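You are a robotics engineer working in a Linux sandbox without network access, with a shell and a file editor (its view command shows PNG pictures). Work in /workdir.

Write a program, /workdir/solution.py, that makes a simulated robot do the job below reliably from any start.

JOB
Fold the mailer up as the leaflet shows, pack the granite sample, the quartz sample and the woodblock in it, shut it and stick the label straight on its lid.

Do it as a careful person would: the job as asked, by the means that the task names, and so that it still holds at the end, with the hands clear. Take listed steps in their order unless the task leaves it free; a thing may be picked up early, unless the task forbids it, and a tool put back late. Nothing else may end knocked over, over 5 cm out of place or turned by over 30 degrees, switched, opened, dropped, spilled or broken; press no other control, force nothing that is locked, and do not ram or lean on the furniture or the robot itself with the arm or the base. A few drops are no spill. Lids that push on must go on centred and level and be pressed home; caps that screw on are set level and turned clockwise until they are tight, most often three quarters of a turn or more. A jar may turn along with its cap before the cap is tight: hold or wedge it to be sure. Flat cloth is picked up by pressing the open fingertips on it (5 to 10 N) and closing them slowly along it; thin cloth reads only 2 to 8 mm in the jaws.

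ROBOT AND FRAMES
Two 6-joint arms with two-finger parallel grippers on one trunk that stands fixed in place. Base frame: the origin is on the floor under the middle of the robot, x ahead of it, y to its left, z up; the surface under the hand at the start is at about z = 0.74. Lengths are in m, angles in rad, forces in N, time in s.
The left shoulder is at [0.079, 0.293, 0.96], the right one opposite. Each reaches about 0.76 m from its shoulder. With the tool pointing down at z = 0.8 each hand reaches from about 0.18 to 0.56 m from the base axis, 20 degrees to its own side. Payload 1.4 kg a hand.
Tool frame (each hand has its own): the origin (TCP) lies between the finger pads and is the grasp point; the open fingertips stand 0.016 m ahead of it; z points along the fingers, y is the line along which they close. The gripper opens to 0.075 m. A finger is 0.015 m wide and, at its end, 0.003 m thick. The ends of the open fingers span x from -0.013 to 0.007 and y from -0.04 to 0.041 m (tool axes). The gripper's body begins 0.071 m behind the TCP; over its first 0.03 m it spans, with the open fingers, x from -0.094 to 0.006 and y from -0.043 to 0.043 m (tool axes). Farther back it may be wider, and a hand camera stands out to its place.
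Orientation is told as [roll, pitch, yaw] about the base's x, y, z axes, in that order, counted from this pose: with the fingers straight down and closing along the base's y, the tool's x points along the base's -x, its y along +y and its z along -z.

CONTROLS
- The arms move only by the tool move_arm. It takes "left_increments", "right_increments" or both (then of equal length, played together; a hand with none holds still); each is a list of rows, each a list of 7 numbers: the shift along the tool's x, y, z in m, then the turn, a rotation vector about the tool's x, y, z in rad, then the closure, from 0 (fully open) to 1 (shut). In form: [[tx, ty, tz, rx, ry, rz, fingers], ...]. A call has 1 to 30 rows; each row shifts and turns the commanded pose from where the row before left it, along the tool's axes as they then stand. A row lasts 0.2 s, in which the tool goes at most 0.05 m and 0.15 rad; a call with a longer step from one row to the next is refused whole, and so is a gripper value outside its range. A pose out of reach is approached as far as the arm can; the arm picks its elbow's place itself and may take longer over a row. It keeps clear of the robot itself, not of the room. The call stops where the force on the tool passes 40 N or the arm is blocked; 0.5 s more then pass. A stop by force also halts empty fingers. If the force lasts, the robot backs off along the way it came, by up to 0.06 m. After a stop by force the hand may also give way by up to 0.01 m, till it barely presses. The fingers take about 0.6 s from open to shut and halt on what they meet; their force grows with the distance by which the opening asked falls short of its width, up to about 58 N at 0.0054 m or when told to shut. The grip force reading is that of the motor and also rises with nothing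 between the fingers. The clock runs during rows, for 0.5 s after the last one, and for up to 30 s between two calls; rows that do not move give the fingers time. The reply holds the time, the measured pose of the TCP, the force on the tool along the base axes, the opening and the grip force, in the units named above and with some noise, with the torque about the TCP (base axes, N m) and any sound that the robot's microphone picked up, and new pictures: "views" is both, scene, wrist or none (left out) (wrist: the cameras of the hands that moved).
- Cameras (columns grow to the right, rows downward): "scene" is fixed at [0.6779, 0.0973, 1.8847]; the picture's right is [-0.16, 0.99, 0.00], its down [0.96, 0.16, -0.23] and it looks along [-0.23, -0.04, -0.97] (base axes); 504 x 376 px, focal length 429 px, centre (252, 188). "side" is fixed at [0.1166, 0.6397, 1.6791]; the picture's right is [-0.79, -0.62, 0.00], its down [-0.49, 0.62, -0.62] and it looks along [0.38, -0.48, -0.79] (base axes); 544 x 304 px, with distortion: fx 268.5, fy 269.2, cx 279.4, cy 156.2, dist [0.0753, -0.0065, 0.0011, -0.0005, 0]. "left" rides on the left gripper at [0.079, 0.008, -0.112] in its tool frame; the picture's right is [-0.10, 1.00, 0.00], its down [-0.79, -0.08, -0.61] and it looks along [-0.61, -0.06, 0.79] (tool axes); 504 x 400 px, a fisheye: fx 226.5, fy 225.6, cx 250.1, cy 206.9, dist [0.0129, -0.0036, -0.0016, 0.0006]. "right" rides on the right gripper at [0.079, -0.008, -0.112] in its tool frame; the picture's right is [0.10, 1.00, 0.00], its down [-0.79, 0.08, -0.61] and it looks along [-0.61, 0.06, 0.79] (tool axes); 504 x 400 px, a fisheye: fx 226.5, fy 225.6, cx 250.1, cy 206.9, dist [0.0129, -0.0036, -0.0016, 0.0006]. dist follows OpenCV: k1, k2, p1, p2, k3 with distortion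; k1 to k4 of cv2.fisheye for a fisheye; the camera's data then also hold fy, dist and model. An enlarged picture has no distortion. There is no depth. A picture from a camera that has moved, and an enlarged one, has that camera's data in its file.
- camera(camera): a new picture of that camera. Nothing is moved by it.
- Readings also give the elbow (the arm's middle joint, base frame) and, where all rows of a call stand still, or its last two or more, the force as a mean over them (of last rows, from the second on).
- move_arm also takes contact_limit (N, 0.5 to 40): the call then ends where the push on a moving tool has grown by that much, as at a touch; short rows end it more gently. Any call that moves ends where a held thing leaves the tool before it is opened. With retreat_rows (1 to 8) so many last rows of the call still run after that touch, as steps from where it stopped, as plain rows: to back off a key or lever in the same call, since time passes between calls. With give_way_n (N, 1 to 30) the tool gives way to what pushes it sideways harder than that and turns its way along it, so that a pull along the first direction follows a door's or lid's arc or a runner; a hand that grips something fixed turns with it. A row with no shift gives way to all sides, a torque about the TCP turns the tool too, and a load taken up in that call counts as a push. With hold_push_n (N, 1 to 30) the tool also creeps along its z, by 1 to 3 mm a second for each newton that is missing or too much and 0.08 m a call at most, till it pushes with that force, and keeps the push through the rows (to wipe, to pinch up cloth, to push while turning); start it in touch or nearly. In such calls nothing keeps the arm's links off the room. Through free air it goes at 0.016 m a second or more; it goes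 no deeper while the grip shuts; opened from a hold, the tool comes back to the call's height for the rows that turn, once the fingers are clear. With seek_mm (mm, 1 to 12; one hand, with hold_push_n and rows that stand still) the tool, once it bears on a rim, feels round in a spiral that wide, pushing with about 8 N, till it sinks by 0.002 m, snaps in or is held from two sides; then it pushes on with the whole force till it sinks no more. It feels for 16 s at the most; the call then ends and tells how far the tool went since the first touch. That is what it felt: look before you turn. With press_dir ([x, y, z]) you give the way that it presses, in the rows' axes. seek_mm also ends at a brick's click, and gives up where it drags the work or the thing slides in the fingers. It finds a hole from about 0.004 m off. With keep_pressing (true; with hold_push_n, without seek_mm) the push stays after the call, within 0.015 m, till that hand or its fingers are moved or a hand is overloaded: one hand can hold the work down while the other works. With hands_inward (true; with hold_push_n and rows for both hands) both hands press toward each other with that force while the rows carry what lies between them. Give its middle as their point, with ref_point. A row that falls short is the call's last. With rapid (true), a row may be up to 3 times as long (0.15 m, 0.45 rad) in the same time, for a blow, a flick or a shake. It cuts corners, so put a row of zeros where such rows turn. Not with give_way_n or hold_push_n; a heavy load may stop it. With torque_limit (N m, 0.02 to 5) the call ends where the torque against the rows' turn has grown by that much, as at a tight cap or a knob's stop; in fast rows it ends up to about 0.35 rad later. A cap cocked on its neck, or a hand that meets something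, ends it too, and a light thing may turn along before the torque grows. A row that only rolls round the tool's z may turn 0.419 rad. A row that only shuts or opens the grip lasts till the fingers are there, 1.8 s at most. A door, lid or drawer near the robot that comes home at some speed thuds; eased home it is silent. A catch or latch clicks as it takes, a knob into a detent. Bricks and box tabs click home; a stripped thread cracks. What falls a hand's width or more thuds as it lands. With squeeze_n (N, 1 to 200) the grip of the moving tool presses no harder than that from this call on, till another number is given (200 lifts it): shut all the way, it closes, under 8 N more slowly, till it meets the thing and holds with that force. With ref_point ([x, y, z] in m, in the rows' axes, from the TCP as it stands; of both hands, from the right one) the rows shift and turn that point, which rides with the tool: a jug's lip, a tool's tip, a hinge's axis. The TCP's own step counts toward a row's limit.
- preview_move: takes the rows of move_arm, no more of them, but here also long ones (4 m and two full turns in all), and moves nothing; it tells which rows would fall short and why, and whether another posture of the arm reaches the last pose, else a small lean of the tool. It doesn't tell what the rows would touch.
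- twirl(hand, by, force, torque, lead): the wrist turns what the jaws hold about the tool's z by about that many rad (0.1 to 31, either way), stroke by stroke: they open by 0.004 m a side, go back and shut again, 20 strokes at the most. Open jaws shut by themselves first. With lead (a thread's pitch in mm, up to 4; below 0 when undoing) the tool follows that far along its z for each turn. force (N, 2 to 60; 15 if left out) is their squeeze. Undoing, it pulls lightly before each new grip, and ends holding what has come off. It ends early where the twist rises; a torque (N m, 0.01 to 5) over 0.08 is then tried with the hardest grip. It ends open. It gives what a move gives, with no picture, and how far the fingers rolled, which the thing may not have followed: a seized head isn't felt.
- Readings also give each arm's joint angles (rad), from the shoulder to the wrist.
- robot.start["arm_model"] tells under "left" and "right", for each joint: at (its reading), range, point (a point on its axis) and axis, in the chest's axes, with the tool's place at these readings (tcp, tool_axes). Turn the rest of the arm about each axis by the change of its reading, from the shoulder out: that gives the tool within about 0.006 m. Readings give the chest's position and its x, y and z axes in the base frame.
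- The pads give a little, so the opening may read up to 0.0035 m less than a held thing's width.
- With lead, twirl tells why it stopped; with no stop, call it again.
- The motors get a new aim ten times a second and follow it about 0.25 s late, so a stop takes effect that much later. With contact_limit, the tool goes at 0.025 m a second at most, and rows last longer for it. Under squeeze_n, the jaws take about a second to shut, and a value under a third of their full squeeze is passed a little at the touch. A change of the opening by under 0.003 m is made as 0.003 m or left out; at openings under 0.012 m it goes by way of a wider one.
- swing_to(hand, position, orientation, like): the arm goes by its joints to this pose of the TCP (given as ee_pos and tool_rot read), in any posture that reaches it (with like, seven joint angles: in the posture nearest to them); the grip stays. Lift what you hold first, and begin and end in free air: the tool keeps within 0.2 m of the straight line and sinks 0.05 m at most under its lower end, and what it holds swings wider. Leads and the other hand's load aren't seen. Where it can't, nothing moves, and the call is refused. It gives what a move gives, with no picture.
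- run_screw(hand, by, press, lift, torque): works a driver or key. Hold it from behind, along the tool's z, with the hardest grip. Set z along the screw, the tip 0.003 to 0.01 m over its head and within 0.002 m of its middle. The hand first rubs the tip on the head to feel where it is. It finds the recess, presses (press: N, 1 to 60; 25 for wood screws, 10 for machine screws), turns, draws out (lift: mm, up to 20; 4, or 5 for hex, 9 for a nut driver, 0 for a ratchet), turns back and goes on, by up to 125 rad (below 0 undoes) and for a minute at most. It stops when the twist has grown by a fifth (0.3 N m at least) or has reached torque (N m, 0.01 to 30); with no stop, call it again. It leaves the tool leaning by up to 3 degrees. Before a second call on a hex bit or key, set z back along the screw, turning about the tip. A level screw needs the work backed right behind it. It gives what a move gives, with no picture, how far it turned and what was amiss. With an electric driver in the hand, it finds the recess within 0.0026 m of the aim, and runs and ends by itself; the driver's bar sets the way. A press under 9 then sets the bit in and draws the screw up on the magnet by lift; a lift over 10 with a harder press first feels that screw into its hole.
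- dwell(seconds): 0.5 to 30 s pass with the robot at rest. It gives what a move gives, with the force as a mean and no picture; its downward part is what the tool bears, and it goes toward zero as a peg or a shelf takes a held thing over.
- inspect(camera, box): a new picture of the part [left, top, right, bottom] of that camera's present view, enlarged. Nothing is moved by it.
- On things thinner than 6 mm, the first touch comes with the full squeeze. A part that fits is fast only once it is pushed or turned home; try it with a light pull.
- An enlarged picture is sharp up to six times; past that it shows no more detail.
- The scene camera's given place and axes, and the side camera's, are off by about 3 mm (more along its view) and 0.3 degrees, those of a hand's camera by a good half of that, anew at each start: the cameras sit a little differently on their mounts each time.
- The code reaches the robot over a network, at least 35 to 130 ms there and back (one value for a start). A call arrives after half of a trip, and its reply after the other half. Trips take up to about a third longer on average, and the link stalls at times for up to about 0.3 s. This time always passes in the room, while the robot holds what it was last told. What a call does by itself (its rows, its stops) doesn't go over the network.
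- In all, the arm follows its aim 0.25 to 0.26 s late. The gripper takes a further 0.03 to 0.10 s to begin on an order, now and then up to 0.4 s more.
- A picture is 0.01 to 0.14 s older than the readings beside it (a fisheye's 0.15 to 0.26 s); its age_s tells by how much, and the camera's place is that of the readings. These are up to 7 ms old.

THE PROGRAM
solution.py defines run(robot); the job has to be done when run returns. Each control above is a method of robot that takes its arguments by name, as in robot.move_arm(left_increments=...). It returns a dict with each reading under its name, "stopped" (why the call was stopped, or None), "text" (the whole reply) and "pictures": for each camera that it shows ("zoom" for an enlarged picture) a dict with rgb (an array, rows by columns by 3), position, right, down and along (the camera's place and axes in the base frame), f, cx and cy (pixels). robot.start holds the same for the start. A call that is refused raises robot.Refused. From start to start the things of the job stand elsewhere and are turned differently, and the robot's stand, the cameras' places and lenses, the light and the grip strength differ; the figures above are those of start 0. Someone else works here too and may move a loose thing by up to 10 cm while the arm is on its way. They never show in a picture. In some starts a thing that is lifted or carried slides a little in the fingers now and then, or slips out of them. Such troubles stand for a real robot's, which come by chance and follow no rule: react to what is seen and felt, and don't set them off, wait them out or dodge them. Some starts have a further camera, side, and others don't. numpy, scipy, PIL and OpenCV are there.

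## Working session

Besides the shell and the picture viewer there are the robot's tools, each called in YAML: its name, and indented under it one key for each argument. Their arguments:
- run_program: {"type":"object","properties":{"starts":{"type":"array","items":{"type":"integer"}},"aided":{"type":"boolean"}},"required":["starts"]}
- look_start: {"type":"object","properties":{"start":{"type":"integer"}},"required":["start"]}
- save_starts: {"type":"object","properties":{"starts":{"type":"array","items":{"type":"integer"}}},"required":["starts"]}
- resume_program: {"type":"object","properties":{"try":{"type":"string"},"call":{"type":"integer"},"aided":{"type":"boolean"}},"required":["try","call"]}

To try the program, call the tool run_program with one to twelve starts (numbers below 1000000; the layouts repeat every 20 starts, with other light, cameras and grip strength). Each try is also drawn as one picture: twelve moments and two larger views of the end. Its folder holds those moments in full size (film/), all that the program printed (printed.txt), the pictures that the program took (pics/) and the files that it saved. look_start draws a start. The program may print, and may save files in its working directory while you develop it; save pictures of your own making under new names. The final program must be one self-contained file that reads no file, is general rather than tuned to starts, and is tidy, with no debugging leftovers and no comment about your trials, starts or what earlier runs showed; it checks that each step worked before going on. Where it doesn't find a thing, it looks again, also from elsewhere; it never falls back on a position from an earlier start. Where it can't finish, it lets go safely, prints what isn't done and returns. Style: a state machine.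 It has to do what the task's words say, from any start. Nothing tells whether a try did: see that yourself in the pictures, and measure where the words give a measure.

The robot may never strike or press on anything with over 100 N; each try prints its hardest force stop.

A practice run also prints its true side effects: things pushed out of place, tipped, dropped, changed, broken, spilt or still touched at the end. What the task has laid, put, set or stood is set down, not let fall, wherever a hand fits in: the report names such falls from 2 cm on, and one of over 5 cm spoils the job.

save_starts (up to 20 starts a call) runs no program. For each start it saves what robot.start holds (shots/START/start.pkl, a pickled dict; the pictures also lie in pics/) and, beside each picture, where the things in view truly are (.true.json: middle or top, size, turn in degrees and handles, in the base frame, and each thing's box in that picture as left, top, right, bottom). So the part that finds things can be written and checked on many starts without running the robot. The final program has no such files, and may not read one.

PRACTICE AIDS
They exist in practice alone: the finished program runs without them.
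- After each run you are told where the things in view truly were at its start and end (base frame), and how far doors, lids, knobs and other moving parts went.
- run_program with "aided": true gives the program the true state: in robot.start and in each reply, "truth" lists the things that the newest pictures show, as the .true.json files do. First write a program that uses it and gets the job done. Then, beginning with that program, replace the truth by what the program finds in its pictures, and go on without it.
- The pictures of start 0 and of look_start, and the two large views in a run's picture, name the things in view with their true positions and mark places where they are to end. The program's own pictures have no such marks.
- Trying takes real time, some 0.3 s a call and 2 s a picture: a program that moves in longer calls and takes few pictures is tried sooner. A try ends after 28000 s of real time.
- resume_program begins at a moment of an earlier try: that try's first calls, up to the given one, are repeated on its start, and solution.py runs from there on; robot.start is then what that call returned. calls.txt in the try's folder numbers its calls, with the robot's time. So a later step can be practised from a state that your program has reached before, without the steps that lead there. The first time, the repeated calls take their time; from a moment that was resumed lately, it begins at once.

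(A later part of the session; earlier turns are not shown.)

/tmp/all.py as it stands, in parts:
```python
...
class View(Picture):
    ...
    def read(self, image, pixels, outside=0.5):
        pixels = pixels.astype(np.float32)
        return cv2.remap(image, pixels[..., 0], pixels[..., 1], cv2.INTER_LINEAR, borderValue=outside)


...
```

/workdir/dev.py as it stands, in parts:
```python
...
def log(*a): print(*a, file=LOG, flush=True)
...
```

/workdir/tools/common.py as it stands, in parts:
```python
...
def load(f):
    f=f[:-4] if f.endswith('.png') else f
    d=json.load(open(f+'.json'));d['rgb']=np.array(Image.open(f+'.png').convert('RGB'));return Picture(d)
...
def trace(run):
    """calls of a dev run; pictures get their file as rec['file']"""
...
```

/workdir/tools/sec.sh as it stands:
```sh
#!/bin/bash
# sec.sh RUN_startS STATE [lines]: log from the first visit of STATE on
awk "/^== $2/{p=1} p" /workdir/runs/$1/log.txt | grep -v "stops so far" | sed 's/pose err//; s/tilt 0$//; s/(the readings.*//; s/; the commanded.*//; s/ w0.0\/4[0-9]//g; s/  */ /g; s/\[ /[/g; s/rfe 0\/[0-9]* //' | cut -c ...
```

```bash
cd /workdir && for s in 146 143 145 150 152 154 155 156 157 158; do echo "--- $s"; tools/sec.sh 065_start$s shut 16 190 | grep -vE "TEXT|^over"; done 2>&1 | cut -c1-175 | sed -e 's/l[fb]e=[0-9]* //g; s/r[fb]e=[0-9]* //g; s/[lr][oti]=[0-9]* //g; s/fron=[0-9]* //; s/back=[0-9]* //; s/| pose err.*//' | head -130
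```

```text
--- 146
== shut #444 t917
 look #446 right n=126 lid -1/-1 tuck 60/55 lt 90/81 li 90/98 rt 90/85 [0.7 2.5 1.6] 0.1 
pushed 114 #452 t930 r [36 21 165] d[0 -3 0] F[-2 3 -4] w62.3/0 | lid=4 tuck=116 lw=94 rw=98 | [-0.3 2.5 1.6] 0.1 
swung #455 t934 r [36 14 162] d[6 1 -19] F[0 -2 -3] w62.3/2 | lid=-1 tuck=111 lw=94 rw=98 | [-0.3 2.5 1.6] 0.1 
gripped 5 #458 t937 r [36 34 148] d[-4 -3 6] F[0 0 -5] w41.6/7 | lid=10 tuck=116 lw=94 rw=98 | [-0.3 2.5 1.6] 0.1 
drawn 14 to 24, 0.0 #463 t942 r [36 20 143] d[-6 -22 6] F[1 4 -5] w37.2/1 | lid=40 tuck=71 lw=94 rw=98 | [4.7 1.5 1.6] 0.1 
drawn 24 to 36, -1.0 #466 t944 r [36 7 135] d[-2 -19 -7] F[2 0 -2] w37.2/1 | lid=55 tuck=71 lw=94 rw=98 | [1.7 -4.5 1.6] -2.9 
drawn 34 to 47, -1.0 #468 t946 r [36 -4 125] d[0 -16 -12] F[2 0 -2] w37.2/1 | lid=65 tuck=71 rw=98 | [1.7 -5.5 1.6] -2.9 
drawn 44 to 57, -1.0 #471 t947 r [36 -14 113] d[4 -15 -15] F[2 1 -2] w37.2/1 | lid=72 tuck=71 rw=97 | [1.7 -5.5 1.6] -2.9 
drawn 54 to 67, -1.0 #474 t949 r [36 -21 99] d[10 -10 -17] F[0 1 -1] w37.2/0 | lid=76 tuck=73 rw=97 | [1.7 -9.5 1.6] -4.9 
TROUBLE the tuck flap has slipped out of the jaws
failed #477 t955 r [36 -1 240] d[1 -1 -4] F[-1 2 2] w71.9/0 | lid=45 tuck=68 lw=94 rw=97 | [1.7 -9.5 1.6] -4.9 
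 look #484 None n=223 tuck -1/68 lt 90/81 li 90/98 [2.9 0.8 1.6] -0.1 
== shut #484 t965
--- 143
== shut #362 t775
 look #364 right n=168 lid -1/-2 tuck 60/56 lt 90/80 li 90/99 rt 90/81 [-2.8 -0.5 1.3] 1.9 
pushed 114 #370 t787 r [36 16 165] d[0 -3 -3] F[0 2 -3] w62.6/1 | lid=1 tuck=116 lw=94 rw=98 | [-2.8 -0.5 1.3] 1.9 
swung #373 t792 r [36 14 162] d[0 2 1] F[0 2 -3] w62.7/1 | lid=-0 tuck=116 lw=94 rw=98 | [-2.8 -0.5 1.3] 1.9 
gripped 6 #376 t794 r [36 34 148] d[-1 -3 2] F[0 -2 -4] w51.0/6 | lid=6 tuck=116 lw=94 rw=98 | [-2.8 -0.5 1.3] 1.9 
drawn 14 to 11, 0.0 #379 t796 r [36 20 143] d[-3 3 5] F[2 -4 -5] w50.9/6 | lid=10 tuck=116 lw=94 rw=98 | [-2.8 -0.5 1.3] 1.9 
drawn 24 to 22, 0.1 #381 t797 r [36 7 135] d[-3 2 5] F[1 -1 -6] w50.9/6 | lid=20 tuck=116 lw=94 rw=98 | [-2.8 -0.5 1.3] 1.9 
drawn 34 to 32, 0.3 #383 t798 r [36 -4 125] d[-3 1 5] F[0 0 -6] w50.8/5 | lid=31 tuck=116 lw=94 rw=98 | [-2.8 -0.5 1.3] 1.9 
drawn 44 to 45, 0.3 #386 t800 r [36 -14 113] d[-1 -2 1] F[-1 1 -4] w47.7/7 | lid=45 tuck=116 lw=94 rw=98 | [-2.8 -0.5 1.3] 1.9 
drawn 54 to 56, 0.1 #388 t802 r [36 -21 99] d[-1 -4 -1] F[0 2 -4] w46.7/5 | lid=57 tuck=116 rw=98 | [-2.8 -0.5 1.3] 1.9 
drawn 62 to 63, -0.3 #390 t804 r [36 -25 89] d[-1 -1 -1] F[1 0 -3] w46.1/4 | lid=66 tuck=116 rw=98 | [-2.8 -1.5 1.3] 0.9 
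drawn 70 to 67, -0.6 #393 t806 r [36 -28 77] d[-1 4 3] F[0 2 -4] w42.8/8 | lid=72 tuck=116 rw=98 | [-2.2 -7.5 1.3] -0.1 
opened #396 t810 r [36 -32 83] d[3 -3 -8] F[0 1 -2] w48.8/1 | lid=85 tuck=94 rw=98 | [-3.8 -1.4 1.3] 1.9 
pressed #399 t812 r [36 -36 68] d[3 2 0] F[-2 1 -11] w48.7/0 | lid=91 tuck=88 rw=98 | [-3.8 -1.4 1.3] 1.9 
 look #402 right n=219 lt 90/80 li 90/99 rt 90/81 ri 90/98 [-3.5 1.9 1.8] -0.2 
--- 145
== shut #411 t912
 look #413 right n=192 lid -0/-1 tuck 60/56 lt 90/85 li 90/94 rt 90/80 [0.2 2.2 0.8] -0.2 
pushed 55 #419 t923 r [36 16 164] d[1 -5 -3] F[-1 3 -3] w62.4/1 | tuck=115 lw=96 rw=94 | [0.2 2.2 0.8] -0.2 
pushed 119 #427 t936 r [36 24 167] d[1 0 -3] F[-1 2 -3] w61.3/1 | lid=2 tuck=119 lw=96 rw=94 | [0.2 2.2 0.8] -0.2 
swung #430 t941 r [36 19 165] d[0 6 -2] F[1 0 -4] w61.5/0 | lid=3 tuck=120 lw=96 rw=94 | [0.2 2.2 0.8] -0.2 
gripped 6 #433 t944 r [36 33 148] d[1 0 -2] F[1 -4 -4] w36.8/3 | lid=7 tuck=130 lw=96 rw=94 | [0.3 3.2 0.8] 0.8 
drawn 15 to 13, 0.0 #436 t945 r [36 19 142] d[1 4 1] F[0 -3 -4] w37.0/3 | lid=13 tuck=129 lw=96 rw=94 | [0.3 3.2 0.8] 0.8 
drawn 25 to 23, 0.1 #438 t947 r [36 6 134] d[1 4 3] F[0 -1 -5] w37.0/3 | lid=23 tuck=129 lw=96 rw=94 | [0.3 3.2 0.8] 0.8 
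drawn 35 to 33, 0.2 #440 t948 r [36 -5 124] d[0 2 4] F[0 0 -5] w37.0/3 | lid=33 tuck=129 lw=96 rw=94 | [0.3 3.2 0.8] 0.8 
drawn 45 to 43, 0.3 #444 t953 r [36 -15 112] d[1 1 5] F[-1 0 -6] w37.0/3 | lid=45 tuck=129 lw=96 rw=94 | [0.3 3.2 0.8] 0.8 
drawn 55 to 59, 0.4 #447 t957 r [36 -22 98] d[3 -6 -4] F[-2 2 -4] w37.1/4 | lid=63 tuck=126 rw=94 | [0.3 3.2 0.8] 0.8 
drawn 62 to 66, -0.2 #450 t962 r [36 -25 89] d[2 -6 -5] F[1 1 -1] w37.0/3 | lid=71 tuck=125 rw=94 | [0.2 2.2 0.8] 0.8 
opened #453 t965 r [36 -32 83] d[4 -2 -5] F[0 -1 -2] w49.8/0 | lid=83 tuck=96 rw=94 | [0.3 3.2 0.8] 0.8 
pressed #456 t968 r [36 -36 68] d[4 1 -1] F[-2 0 -11] w49.7/0 | lid=91 tuck=88 rw=94 | [0.3 3.2 0.8] 0.8 
--- 150
== shut #426 t898
 look #430 right n=151 lid 0/-1 tuck 60/55 lt 90/82 li 90/97 rt 90/83 [-2.8 3.6 0.7] 0.3 
pushed 115 #436 t912 r [36 14 163] d[-1 -3 -1] F[0 2 -3] w62.4/0 | lid=4 tuck=115 lw=94 rw=96 | [-2.8 3.6 0.7] 0.3 
swung #439 t916 r [36 11 160] d[-1 5 -1] F[-1 2 -2] w62.4/0 | lid=4 tuck=119 lw=94 rw=96 | [-2.8 3.6 0.7] 0.3 
gripped 8 #444 t922 r [36 31 147] d[1 0 -5] F[0 1 0] w37.7/3 | lid=5 tuck=135 lw=94 rw=96 | [-3.8 6.6 0.7] 1.3 
drawn 16 to 15, 0.0 #448 t924 r [36 17 141] d[0 4 -2] F[0 0 -3] w37.7/3 | lid=11 tuck=135 lw=94 rw=96 | [-3.8 6.6 0.7] 1.3 
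drawn 26 to 23, -0.0 #450 t926 r [36 5 133] d[0 6 1] F[0 -2 -4] w37.7/2 | lid=21 tuck=135 lw=94 rw=96 | [-3.8 6.6 0.7] 1.3 
drawn 36 to 32, 0.2 #452 t927 r [36 -6 123] d[0 6 3] F[-1 -2 -5] w37.7/3 | lid=31 tuck=135 lw=94 rw=96 | [-3.8 6.6 0.7] 1.3 
drawn 46 to 43, 0.5 #456 t932 r [36 -15 110] d[0 4 4] F[-1 0 -5] w37.7/3 | lid=42 tuck=135 lw=94 rw=96 | [-3.8 6.6 0.7] 1.3 
drawn 56 to 55, 0.7 #459 t936 r [36 -22 97] d[-1 0 3] F[1 0 -4] w37.7/3 | lid=56 tuck=134 rw=96 | [-3.8 6.6 0.7] 1.3 
drawn 62 to 64, 0.7 #462 t940 r [36 -25 89] d[2 -1 -3] F[-1 0 -4] w37.9/3 | lid=68 tuck=132 rw=96 | [-3.8 6.6 0.7] 1.3 
drawn 70 to 72, 0.2 #465 t942 r [36 -28 77] d[3 -1 -4] F[0 0 -3] w37.7/4 | lid=77 tuck=132 rw=96 | [-3.8 6.6 0.7] 1.3 
opened #468 t945 r [36 -32 83] d[2 -3 -6] F[0 1 -1] w49.9/0 | lid=84 tuck=96 rw=96 | [-3.8 7.6 0.7] 2.3 
pressed #471 t948 r [36 -36 68] d[0 0 0] F[-1 1 -11] w49.9/0 | lid=91 tuck=89 rw=96 | [-3.8 7.6 0.7] 2.3 
--- 152
== shut #393 t822
 look #397 right n=258 lid -0/-1 tuck 60/55 lt 90/81 li 90/98 rt 90/81 [-1.9 4.8 1.3] -0.2 
pushed 110 #403 t834 r [36 13 164] d[1 0 4] F[-1 3 -4] w62.1/1 | lid=6 tuck=110 lw=95 rw=96 | [-1.9 4.8 1.3] -0.2 
swung #406 t839 r [36 12 161] d[0 4 4] F[0 5 -3] w62.1/1 | lid=6 tuck=116 lw=95 rw=96 | [-1.9 4.8 1.3] -0.2 
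gripped 7 #409 t841 r [36 32 148] d[0 -2 2] F[0 -2 -4] w37.4/2 | lid=9 tuck=126 lw=95 rw=95 | [-1.8 5.8 1.3] -0.2 
drawn 15 to 13, 0.0 #412 t842 r [36 18 142] d[-1 2 5] F[0 -2 -5] w37.4/2 | lid=15 tuck=126 lw=95 rw=95 | [-1.8 5.8 1.3] -0.2 
drawn 25 to 23, 0.0 #414 t844 r [36 6 134] d[-1 1 6] F[0 -1 -6] w37.4/2 | lid=25 tuck=126 lw=95 rw=95 | [-1.8 5.8 1.3] -0.2 
drawn 35 to 33, 0.1 #416 t845 r [36 -6 123] d[-1 -1 6] F[0 0 -6] w37.7/4 | lid=35 tuck=126 lw=95 rw=95 | [-1.8 5.8 1.3] -0.2 
drawn 45 to 43, 0.2 #420 t850 r [36 -15 111] d[0 -2 6] F[-2 2 -8] w37.7/3 | lid=46 tuck=126 lw=95 rw=95 | [-1.8 5.8 1.3] -0.2 
drawn 55 to 57, 0.3 #423 t853 r [36 -22 98] d[1 -5 0] F[0 3 -5] w37.7/3 | lid=60 tuck=126 rw=95 | [-1.9 4.8 1.3] -0.2 
drawn 62 to 64, -0.1 #426 t857 r [36 -25 89] d[1 -3 -3] F[0 2 -4] w37.7/3 | lid=70 tuck=124 rw=95 | [-1.2 2.7 1.3] -0.2 
drawn 70 to 72, -0.6 #429 t858 r [36 -28 77] d[2 -2 -2] F[-2 3 -5] w37.4/2 | lid=78 tuck=124 rw=95 | [-1.3 1.7 1.3] -0.2 
opened #432 t861 r [36 -32 83] d[4 0 -5] F[0 -1 -1] w50.2/0 | lid=84 tuck=95 rw=95 | [-1.2 2.7 1.3] 0.8 
pressed #435 t864 r [36 -36 68] d[2 4 1] F[-1 0 -12] w50.2/0 | lid=91 tuck=88 rw=95 | [-1.2 2.7 1.3] 0.8 
 look #438 right n=231 lt 90/81 li 90/98 rt 90/80 ri 90/99 [-2.7 3.5 1.5] -0.1 
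--- 154
== shut #476 t972
 look #480 right n=152 lid -2/-4 tuck 60/57 lt 90/80 li 90/99 rt 90/82 rw 95/98 [-2.9 9.1 -0. ] -2.8 
pushed 111 #486 t986 r [36 15 165] d[1 2 3] F[-1 1 -4] w62.4/1 | lid=4 tuck=113 lw=94 rw=98 | [-2.9 9.1 -0. ] -2.8 
swung #489 t991 r [36 14 162] d[1 3 5] F[-1 5 -3] w62.4/1 | lid=5 tuck=116 lw=94 rw=98 | [-2.9 9.1 -0. ] -2.8 
gripped 9 #492 t993 r [36 35 148] d[0 -10 4] F[0 0 -4] w40.6/6 | lid=10 tuck=116 lw=94 rw=98 | [-2.9 9.1 -0. ] -2.8 
drawn 14 to 15, 0.0 #495 t995 r [36 20 143] d[0 -5 8] F[0 0 -7] w40.6/6 | lid=15 tuck=116 lw=94 rw=98 | [-2.9 9.1 -0. ] -2.8 
drawn 24 to 25, -0.3 #497 t996 r [36 7 135] d[1 -6 7] F[-1 0 -6] w40.6/5 | lid=25 tuck=116 lw=94 rw=98 | [-2.9 9.1 -0. ] -2.8 
drawn 34 to 34, -0.6 #499 t998 r [36 -4 125] d[3 -7 7] F[-3 2 -8] w40.6/4 | lid=35 tuck=116 lw=94 rw=98 | [-2.9 9.1 -0. ] -2.8 
drawn 44 to 45, -0.8 #502 t1000 r [36 -14 113] d[1 -4 1] F[0 3 -4] w38.3/12 | lid=51 tuck=116 lw=94 rw=98 | [1.9 -0. -0. ] -3.8 
drawn 54 to 51, -1.0 #507 t1007 r [36 -21 100] d[-1 2 5] F[-1 2 -4] w38.3/2 | lid=60 tuck=101 lw=94 rw=98 | [5.7 -12.1 -0. ] -4.8 
drawn 62 to 49, -0.8 #511 t1012 r [36 -25 89] d[-5 10 16] F[-2 3 -7] w38.3/3 | lid=61 tuck=102 lw=94 rw=98 | [8.6 -18.2 -0. ] -4.8 
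drawn 70 to 48, 0.4 #514 t1014 r [36 -28 77] d[-8 16 28] F[-2 2 -9] w38.9/5 | lid=60 tuck=106 lw=94 rw=98 | [11.5 -23.2 -0. ] -4.8 
drawn 72 to 83, 2.5 #519 t1018 r [36 -28 74] d[10 -10 -17] F[2 0 -6] w38.0/2 | lid=91 tuck=88 rw=98 | [-0.4 -17. -0. ] -4.8 
--- 155
== shut #477 t987
 look #479 right n=252 lid -2/-3 tuck 60/57 lt 90/82 li 90/98 [-3.7 4.3 1.1] 0.3 
pushed 114 #485 t998 r [36 18 165] d[1 -3 0] F[-1 3 -3] w62.2/0 | lid=4 tuck=115 lw=94 rw=97 | [-3.7 4.3 1.1] 0.3 
swung #488 t1003 r [36 14 162] d[0 5 2] F[-1 1 -3] w62.2/1 | lid=3 tuck=117 lw=94 rw=96 | [-3.7 4.3 1.1] 0.3 
gripped 7 #491 t1005 r [36 35 148] d[-1 -4 -1] F[0 0 -2] w38.0/3 | lid=7 tuck=128 lw=94 rw=95 | [-3.7 5.3 1.1] 0.3 
drawn 14 to 11, 0.0 #494 t1007 r [36 20 143] d[-2 4 4] F[2 -4 -5] w37.9/3 | lid=12 tuck=128 lw=94 rw=95 | [-3.7 5.3 1.1] 0.3 
drawn 24 to 21, 0.2 #496 t1008 r [36 7 135] d[-2 3 4] F[0 -2 -4] w37.9/3 | lid=22 tuck=128 lw=94 rw=95 | [-3.7 5.3 1.1] 0.3 
drawn 34 to 31, 0.3 #498 t1010 r [36 -4 125] d[-2 2 6] F[-1 0 -7] w38.0/3 | lid=32 tuck=128 lw=94 rw=95 | [-3.7 5.3 1.1] 0.3 
drawn 44 to 42, 0.5 #501 t1012 r [36 -14 113] d[-2 -1 5] F[-1 1 -6] w38.0/2 | lid=43 tuck=128 lw=94 rw=95 | [-3.7 5.3 1.1] 0.3 
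drawn 54 to 57, 0.6 #504 t1016 r [36 -21 100] d[0 -6 -2] F[1 1 -4] w38.0/3 | lid=60 tuck=125 rw=95 | [-3.7 5.3 1.1] 0.3 
drawn 62 to 65, 0.1 #507 t1020 r [36 -25 89] d[-1 -6 -4] F[2 2 -4] w38.0/4 | lid=71 tuck=124 rw=95 | [-3.7 5.3 1.1] 0.3 
drawn 70 to 72, -0.5 #510 t1022 r [36 -28 77] d[0 -3 -2] F[0 2 -4] w37.6/1 | lid=78 tuck=124 rw=95 | [-3.6 1.3 1.1] 0.3 
opened #513 t1026 r [36 -32 83] d[2 2 -3] F[1 -1 -2] w50.2/0 | lid=83 tuck=96 rw=95 | [-4.6 3.3 1.1] 1.3 
pressed #516 t1028 r [36 -36 67] d[2 4 0] F[-1 -1 -10] w50.2/0 | lid=91 tuck=88 rw=95 | [-4.6 3.3 1.1] 1.3 
 look #519 right n=228 lt 90/82 li 90/98 [-4.6 4.3 1. ] -0.2 
--- 156
== shut #443 t948
 look #445 right n=214 lid -0/-1 tuck 60/55 lt 90/82 li 90/97 rt 90/84 [-1.8 2.1 0.7] 1.0 
pushed 114 #451 t961 r [36 11 164] d[-1 2 1] F[-1 1 -3] w61.9/0 | lid=5 tuck=114 lw=94 rw=95 | [-1.8 2.1 0.7] 1.0 
swung #454 t966 r [36 12 161] d[2 8 -4] F[1 0 -3] w61.9/1 | lid=2 tuck=114 lw=94 rw=95 | [-1.8 2.1 0.7] 1.0 
gripped 7 #457 t969 r [36 33 148] d[0 -1 -5] F[0 0 -2] w37.1/3 | lid=7 tuck=135 lw=94 rw=95 | [-2.5 5.2 0.7] 2.0 
drawn 15 to 2, 0.0 #460 t970 r [36 19 142] d[-7 16 22] F[-1 1 -5] w37.4/4 | lid=14 tuck=134 lw=94 rw=95 | [-2.5 5.2 0.7] 2.0 
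drawn 25 to 31, 1.4 #462 t972 r [36 6 134] d[2 -7 -6] F[-1 2 -1] w37.4/4 | lid=31 tuck=133 lw=94 rw=95 | [-2.5 5.2 0.7] 2.0 
drawn 35 to 39, 0.5 #464 t974 r [36 -5 124] d[1 -4 -4] F[0 0 -4] w37.1/2 | lid=40 tuck=133 lw=94 rw=95 | [-2.4 6.2 0.7] 2.0 
drawn 45 to 48, -0.2 #468 t978 r [36 -15 111] d[2 -3 -3] F[0 1 -3] w37.1/3 | lid=50 tuck=133 rw=95 | [-2.4 6.2 0.7] 2.0 
drawn 55 to 57, -0.7 #471 t983 r [36 -22 98] d[1 -1 -2] F[0 1 -4] w37.1/2 | lid=61 tuck=133 rw=95 | [-2.4 6.2 0.7] 2.0 
drawn 62 to 63, -1.0 #474 t987 r [36 -25 89] d[1 -2 -1] F[1 2 -3] w37.1/3 | lid=67 tuck=133 rw=95 | [-2.4 6.2 0.7] 2.0 
drawn 70 to 70, -1.0 #477 t989 r [36 -28 77] d[2 2 -1] F[1 0 -2] w37.1/3 | lid=75 tuck=132 rw=95 | [-1.7 3.1 0.7] 2.0 
opened #480 t993 r [36 -32 83] d[3 4 -4] F[-1 0 -3] w50.0/1 | lid=82 tuck=97 rw=95 | [-2.4 6.2 0.7] 3.0 
pressed #483 t995 r [36 -36 68] d[2 8 1] F[-2 0 -12] w50.0/0 | lid=91 tuck=88 rw=95 | [-2.4 6.2 0.7] 3.0 
 look #488 right n=217 lt 90/82 li 90/97 rt 90/84 ri 90/95 [-3.4 3. 0.7] 0.6 
--- 157
== shut #402 t855
 look #404 right n=105 lid -1/-1 tuck 60/55 lt 90/79 li 90/100 rt 90/84 [-3.9 1. 0.4] 0.4 
pushed 113 #410 t868 r [36 15 164] d[-1 -1 2] F[0 2 -3] w62.2/0 | lid=4 tuck=112 lw=94 rw=96 | [-3.9 1. 0.4] 0.4 
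swung #413 t873 r [36 13 161] d[-1 4 0] F[0 2 -2] w62.2/1 | lid=5 tuck=118 lw=94 rw=96 | [-3.9 1. 0.4] 0.4 
gripped 7 #416 t875 r [36 34 148] d[1 -2 -4] F[0 0 -2] w36.8/2 | lid=6 tuck=134 lw=94 rw=96 | [-4.8 4.1 0.4] 1.4 
drawn 14 to 12, 0.0 #419 t877 r [36 19 142] d[0 5 0] F[1 -2 -4] w36.8/3 | lid=11 tuck=134 lw=94 rw=96 | [-4.8 4.1 0.4] 1.4 
```

```bash
cd /workdir && sed -n 1,60p src/a_kin.py; sed -n 40,132p src/c_model.py
```

```text
import itertools
import math
import re
from collections import Counter

import cv2
import numpy as np
from scipy.optimize import minimize
from scipy.spatial.distance import cdist
from scipy.spatial.transform import Rotation

DOWN = np.diag([-1.0, 1.0, -1.0])
EX, EY, EZ = np.eye(3)
SIDE = {"left": 1.0, "right": -1.0}
Q_LOW = np.array([-2.58309, -1.53589, 0.03491, -1.53589, 0.03491, -2.05949])
Q_HIGH = np.array([3.01942, 2.05949, 3.05433, 1.53589, 3.10669, 2.05949])
Q_ZERO = np.array([0, 0, math.pi / 2, 0, math.pi / 2, 0])


def merit_of(option):
    return option[0]


def unit(v):
    v = np.asarray(v, float)
    return v / np.linalg.norm(v)


def rot(axis, angle):
    x, y, z = axis
    c, s = math.cos(angle), math.sin(angle)
    k = 1 - c
    return np.array([[c + x * x * k, x * y * k - z * s, x * z * k + y * s],
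                     [x * y * k + z * s, c + y * y * k, y * z * k - x * s],
                     [x * z * k - y * s, y * z * k + x * s, c + z * z * k]])


def rotvec(R):
    return Rotation.from_matrix(R).as_rotvec()


def from_rotvec(v):
    a = np.linalg.norm(v)
    return rot(v / a, a) if a > 1e-12 else np.eye(3)


def from_rpy(rpy):
    return Rotation.from_euler("xyz", rpy).as_matrix() @ DOWN


def to_rpy(R):
    return Rotation.from_matrix(R @ DOWN).as_euler("xyz")


def tool(heading, tilt=0.0, lean=0.0):
    """The tool pointing down with its bulk toward `heading`, tilted back from it and leaning to its right (degrees)."""
    return rot(EZ, math.radians(heading)) @ rot(EY, -math.radians(tilt)) @ rot(EX, math.radians(lean)) @ DOWN


def cos_sin(degrees):
NAMES = list(PANELS)
SLOTS = [[(a * u, b * v) for u, v in ((94.5, 18.5), (94.5, 43.5), (99.2, 43.5), (99.2, 18.5))]
         for a in (-1, 1) for b in (-1, 1)]


def pattern_map():
    """The flat blank as a picture of panel numbers, four pixels to the millimetre."""
    image = np.full((1800, 2000), 255, np.uint8)
    for number, outline in [(i, PANELS[n][3]) for i, n in enumerate(NAMES)] + [(255, s) for s in SLOTS]:
        cv2.fillPoly(image, [np.round((np.array(outline) + (250, 140)) * 4).astype(np.int32)], number)
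    return image


PATTERN = pattern_map()


def panel_at(uv):
    """The number of the panel at these places (mm) of the flat blank, 255 beside it."""
    ij = np.clip(np.nan_to_num(np.round((uv + (250, 140)) * 4)), 0, (1999, 1799)).astype(int)
    return PATTERN[ij[..., 1], ij[..., 0]]


def rim_samples(spacing=3.0):
    """Points along every panel's outline: panel number, place (mm) and outward direction."""
    out = []
    for number, outline in [(i, PANELS[n][3]) for i, n in enumerate(NAMES)] + [(0, s) for s in SLOTS]:
        corners = np.array(outline, float)
        for a, b in zip(corners, np.roll(corners, -1, 0)):
            length = np.linalg.norm(b - a)
            normal = np.array([b[1] - a[1], a[0] - b[0]]) / length
            if panel_at((a + b) / 2 - 0.8 * normal) != number:
                normal = -normal
            count = int(length / spacing - 0.4)
            out += [(number, *(a + (b - a) * (k + 1) / (count + 1)), *normal) for k in range(count)]
    out = np.array(out)
    return out[:, 0].astype(int), out[:, 1:3], out[:, 3:5]


RIM_PANEL, RIM_PLACE, RIM_OUT = rim_samples()
FACE_PLACE = np.array([uv for uv in itertools.product(range(-230, 231, 20), range(-114, 294, 20)) if panel_at(np.array(uv)) != 255])
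FACE_PANEL = panel_at(FACE_PLACE)


def lineage(name):
    return [] if name == "floor" else lineage(PANELS[name][0]) + [name]


class Mailer:
    """Where the mailer's floor lies and how far (degrees) each panel is folded."""

    def __init__(self, p, R, angles=None):
        self.p, self.R = np.array(p, float), np.array(R, float)
        self.angles = dict.fromkeys(NAMES[1:], 0.0)
        self.angles.update(angles or {})

    @classmethod
    def lying(cls, x, y, yaw, angles=None):
        return cls((x, y, TABLE), rot(EZ, yaw), angles)

    @property
    def yaw(self):
        return math.atan2(self.R[1, 0], self.R[0, 0])

    def folded(self, angles):
        return Mailer(self.p, self.R, {**self.angles, **angles})

    def at(self, u, v, z):
        return self.p + self.R @ np.array([u, v, z]) * MM

    def frames(self):
        """For each panel the turn and shift that take its flat middle plane (m) into the base frame."""
        frames = {"floor": (self.R, self.at(0, 0, CARD / 2))}
        for name in NAMES[1:]:
            parent, crease, out, _ = PANELS[name]
            R, p = frames[parent]
            turned = R @ rot((out[1], -out[0], 0), math.radians(self.angles[name]))
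            frames[name] = (turned, p + (R - turned)[:, :2] @ crease * MM)
        return frames

    def carried(self, panels, places):
        """Where these places of the flat blank (panel numbers, mm) now are, and their panels' axes."""
        R, p = (np.array(column)[panels] for column in zip(*self.frames().values()))
        return p + np.einsum("nij,nj->ni", R[:, :, :2], places) * MM, R

    def covers(self, origin, rays):
        """Which panel each ray meets first (255 for none), and after what length."""
        nearest, depth = np.full(len(rays), 255), np.full(len(rays), np.inf)
        for number, (R, p) in enumerate(self.frames().values()):
            o, d = (origin - p) @ R / MM, rays @ R
            length = -o[2] / np.where(np.abs(d[:, 2]) < 1e-9, 1e-9, d[:, 2])
            hit = (panel_at(o[:2] + length[:, None] * d[:, :2]) == number) & (length > 0) & (length * MM < depth)
            nearest[hit], depth[hit] = number, length[hit] * MM
        return nearest, depth
```

```bash
cd /workdir && for d in runs/065*; do echo "$d $(grep -E '^wing #' $d/log.txt | cut -d' ' -f4-14 | cut -c1-48 | tr '\n' ';') $(grep -E '^pushed' $d/log.txt | head -1 | grep -oE '[lr]w=[0-9]+' | tr '\n' ' ')"; done; grep -hE "^wing" runs/06[0-4]*/log.txt | sed -e 's/l[fb]e=[0-9]* //g; s/r[fb]e=[0-9]* //g; s/[lr][oti]=[0-9]* //g; s/fron=[0-9]* //; s/back=[0-9]* //; s/| pose err.*//' | grep -E "^wing (#|bent)" | grep -oE "^wing( bent)? #[0-9]+ t[0-9]+ [lr]|lid=-?[0-9]+|[lr]w=[0-9]+" | tr '\n' ' ' | sed 's/wing #/\nwing #/g' | head -30
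```

```text
runs/065_start141  
runs/065_start143 l [ 53  47 120] d[ 2 -1  0];r [ 53  47 120] d[-2  3  2]; lw=94 rw=98 
runs/065_start145 l [ 53  47 120] d[1 1 0] F[-1 ;r [ 53  47 120] d[ 2 -1 -2] F[-1; lw=96 rw=94 
runs/065_start146 l [ 53  47 120] d[ 2  0 -1];r [ 53  47 120] d[-2  2  1]; lw=94 rw=98 
runs/065_start150 l [ 53  47 120] d[2 0 1] F[-1 ;r [ 53  47 120] d[-1  1  2]; lw=94 rw=96 
runs/065_start151  
runs/065_start152 l [ 53  47 120] d[ 2  0 -1];r [ 53  47 120] d[0 3 2] F[-1 ; lw=95 rw=96 
runs/065_start154 l [ 53  47 120] d[ 2  0 -2];r [ 53  47 120] d[-1  4  3]; lw=94 rw=98 
runs/065_start155 l [ 53  47 120] d[0 0 0] F[ 0;r [ 53  47 120] d[0 2 3] F[-1 ; lw=94 rw=97 
runs/065_start156 l [ 53  47 120] d[ 2 -1  0];r [ 53  47 120] d[-1  4  5]; lw=94 rw=95 
runs/065_start157 l [ 53  47 120] d[ 1 -2  0];r [ 53  47 120] d[0 2 2] F[-1 ; lw=94 rw=96 
runs/065_start158 l [ 53  47 120] d[1 0 0] F[-1 ;r [ 53  47 120] d[-2  2  3]; lw=95 rw=99 

wing #388 t691 l lw=22 
wing #390 t694 l lw=88 
wing #392 t697 l lid=-5 lw=162 wing bent #395 t709 l lw=97 
wing #413 t735 l lw=96 
wing #415 t737 l lw=100 
wing #417 t740 l lid=-4 lw=166 wing bent #420 t752 l lw=100 
wing #429 t766 r lw=100 rw=7 
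wing #431 t769 r lid=13 lw=100 rw=6 
wing #433 t771 r lid=11 lw=100 rw=2 wing bent #436 t784 r lw=99 rw=9 
wing #357 t610 l lw=19 
wing #359 t613 l lid=13 lw=19 
wing #361 t615 l lid=12 lw=7 wing bent #364 t628 l lw=5 
wing #382 t652 l lw=17 
wing #384 t654 l lid=24 lw=15 
wing #386 t656 l lid=18 lw=8 wing bent #389 t669 l lid=10 lw=6 
wing #407 t694 l lw=17 
wing #409 t696 l lid=22 lw=18 
wing #411 t698 l lid=20 lw=7 wing bent #414 t710 l lw=7 
wing #356 t644 l lid=-4 lw=161 wing bent #359 t657 l lw=96 
wing #376 t694 r lid=-4 rw=160 wing bent #379 t706 r lw=96 rw=96 
wing #356 t663 l lid=-4 lw=161 wing bent #359 t676 l lw=96 
wing #376 t712 r lid=-4 rw=161 wing bent #379 t725 r lw=96 rw=96 
wing #374 t674 l lid=-4 lw=154 wing bent #377 t686 l lw=92 
wing #394 t722 r lid=-4 rw=167 wing bent #397 t735 r lw=91 rw=99 
wing #368 t665 l lid=-5 lw=160 wing bent #371 t678 l lw=95 
wing #388 t714 r lid=-4 rw=164 wing bent #391 t726 r lw=95 rw=98 
wing #450 t782 l lid=-4 lw=161 wing bent #453 t794 l lw=96 
wing #470 t830 r lid=-4 rw=163 wing bent #473 t843 r lw=96 rw=98 
wing #417 t738 l lid=-4 lw=161 wing bent #420 t751 l lw=96 
```

```bash
cd /workdir && cat > /tmp/drift.py <<'E'
import sys,glob,pickle,re,math,numpy as np
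for d in sorted(glob.glob('/workdir/runs/%s_*'%sys.argv[1])):
    recs={}
    f=open(d+'/trace.pkl','rb')
    while True:
        try: r=pickle.load(f)
        except Exception: break
        if 'mailer' in r: recs[r['n']]=r['mailer']
    marks=[(m[1],int(m[2])) for m in re.finditer(r'== (\w+) #(\d+)',open(d+'/log.txt').read())]
    out=[]
    for (s,n),(s2,n2) in zip(marks,marks[1:]):
        if s in('to_last_place','nudge_front','first_side','second_side','wings','shut') and n2 in recs:
            p,R,_=recs[n2 if s!='shut' else min(n2,n+6)]; out.append('%s %.0f,%.0f,%.0f'%(s[:5],p[0]*1000,p[1]*1000,math.degrees(math.atan2(R[1,0],R[0,0]))))
    print(d[-3:],' | '.join(out))
E
python3 /tmp/drift.py 065
```

```text
141 to_la 398,50,-89 | nudge 398,53,-90 | first 395,50,-90
143 to_la 403,49,-90 | nudge 404,52,-90 | first 407,52,-89 | secon 410,50,-90 | wings 413,60,-88 | wings 410,55,-88 | shut 409,61,-86
145 to_la 400,47,-89 | nudge 400,50,-90 | first 404,49,-88 | first 409,31,-88 | secon 409,25,-88 | wings 408,28,-88 | wings 409,24,-87 | shut 412,27,-86
146 to_la 394,62,-91 | nudge 397,66,-93 | first 402,63,-91 | secon 411,57,-91 | wings 412,63,-90 | wings 414,60,-90 | shut 416,61,-90 | shut 427,64,-85 | shut 427,64,-85
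150 to_la 390,92,-91 | nudge 395,96,-93 | first 400,97,-92 | secon 403,89,-91 | wings 402,95,-91 | wings 403,89,-90 | shut 406,96,-90
151 to_la 398,38,-90 | nudge 401,40,-90 | first 404,41,-90
152 to_la 382,73,-89 | nudge 382,73,-90 | first 383,72,-89 | secon 395,73,-89 | wings 382,72,-84 | wings 383,71,-85 | shut 387,78,-83
154 to_la 404,47,-89 | nudge 402,46,-89 | first 405,48,-88 | secon 407,43,-87 | wings 411,51,-86 | wings 414,46,-86 | shut 421,53,-89
155 to_la 404,51,-92 | nudge 405,53,-92 | first 407,52,-92 | secon 408,49,-91 | secon 416,60,-93 | wings 412,62,-92 | wings 419,59,-94 | shut 421,64,-92
156 to_la 394,98,-86 | nudge 395,102,-87 | first 398,97,-86 | secon 400,97,-86 | secon 403,101,-85 | secon 407,111,-86 | wings 405,115,-86 | wings 403,111,-87 | shut 405,114,-85
157 to_la 403,89,-88 | nudge 404,92,-89 | first 405,93,-88 | secon 407,88,-88 | wings 406,92,-88 | wings 404,87,-88 | shut 404,93,-87
158 to_la 394,46,-90 | nudge 397,46,-90 | first 399,48,-89 | secon 399,32,-88 | wings 396,44,-89 | wings 401,41,-89 | shut 402,45,-87
```

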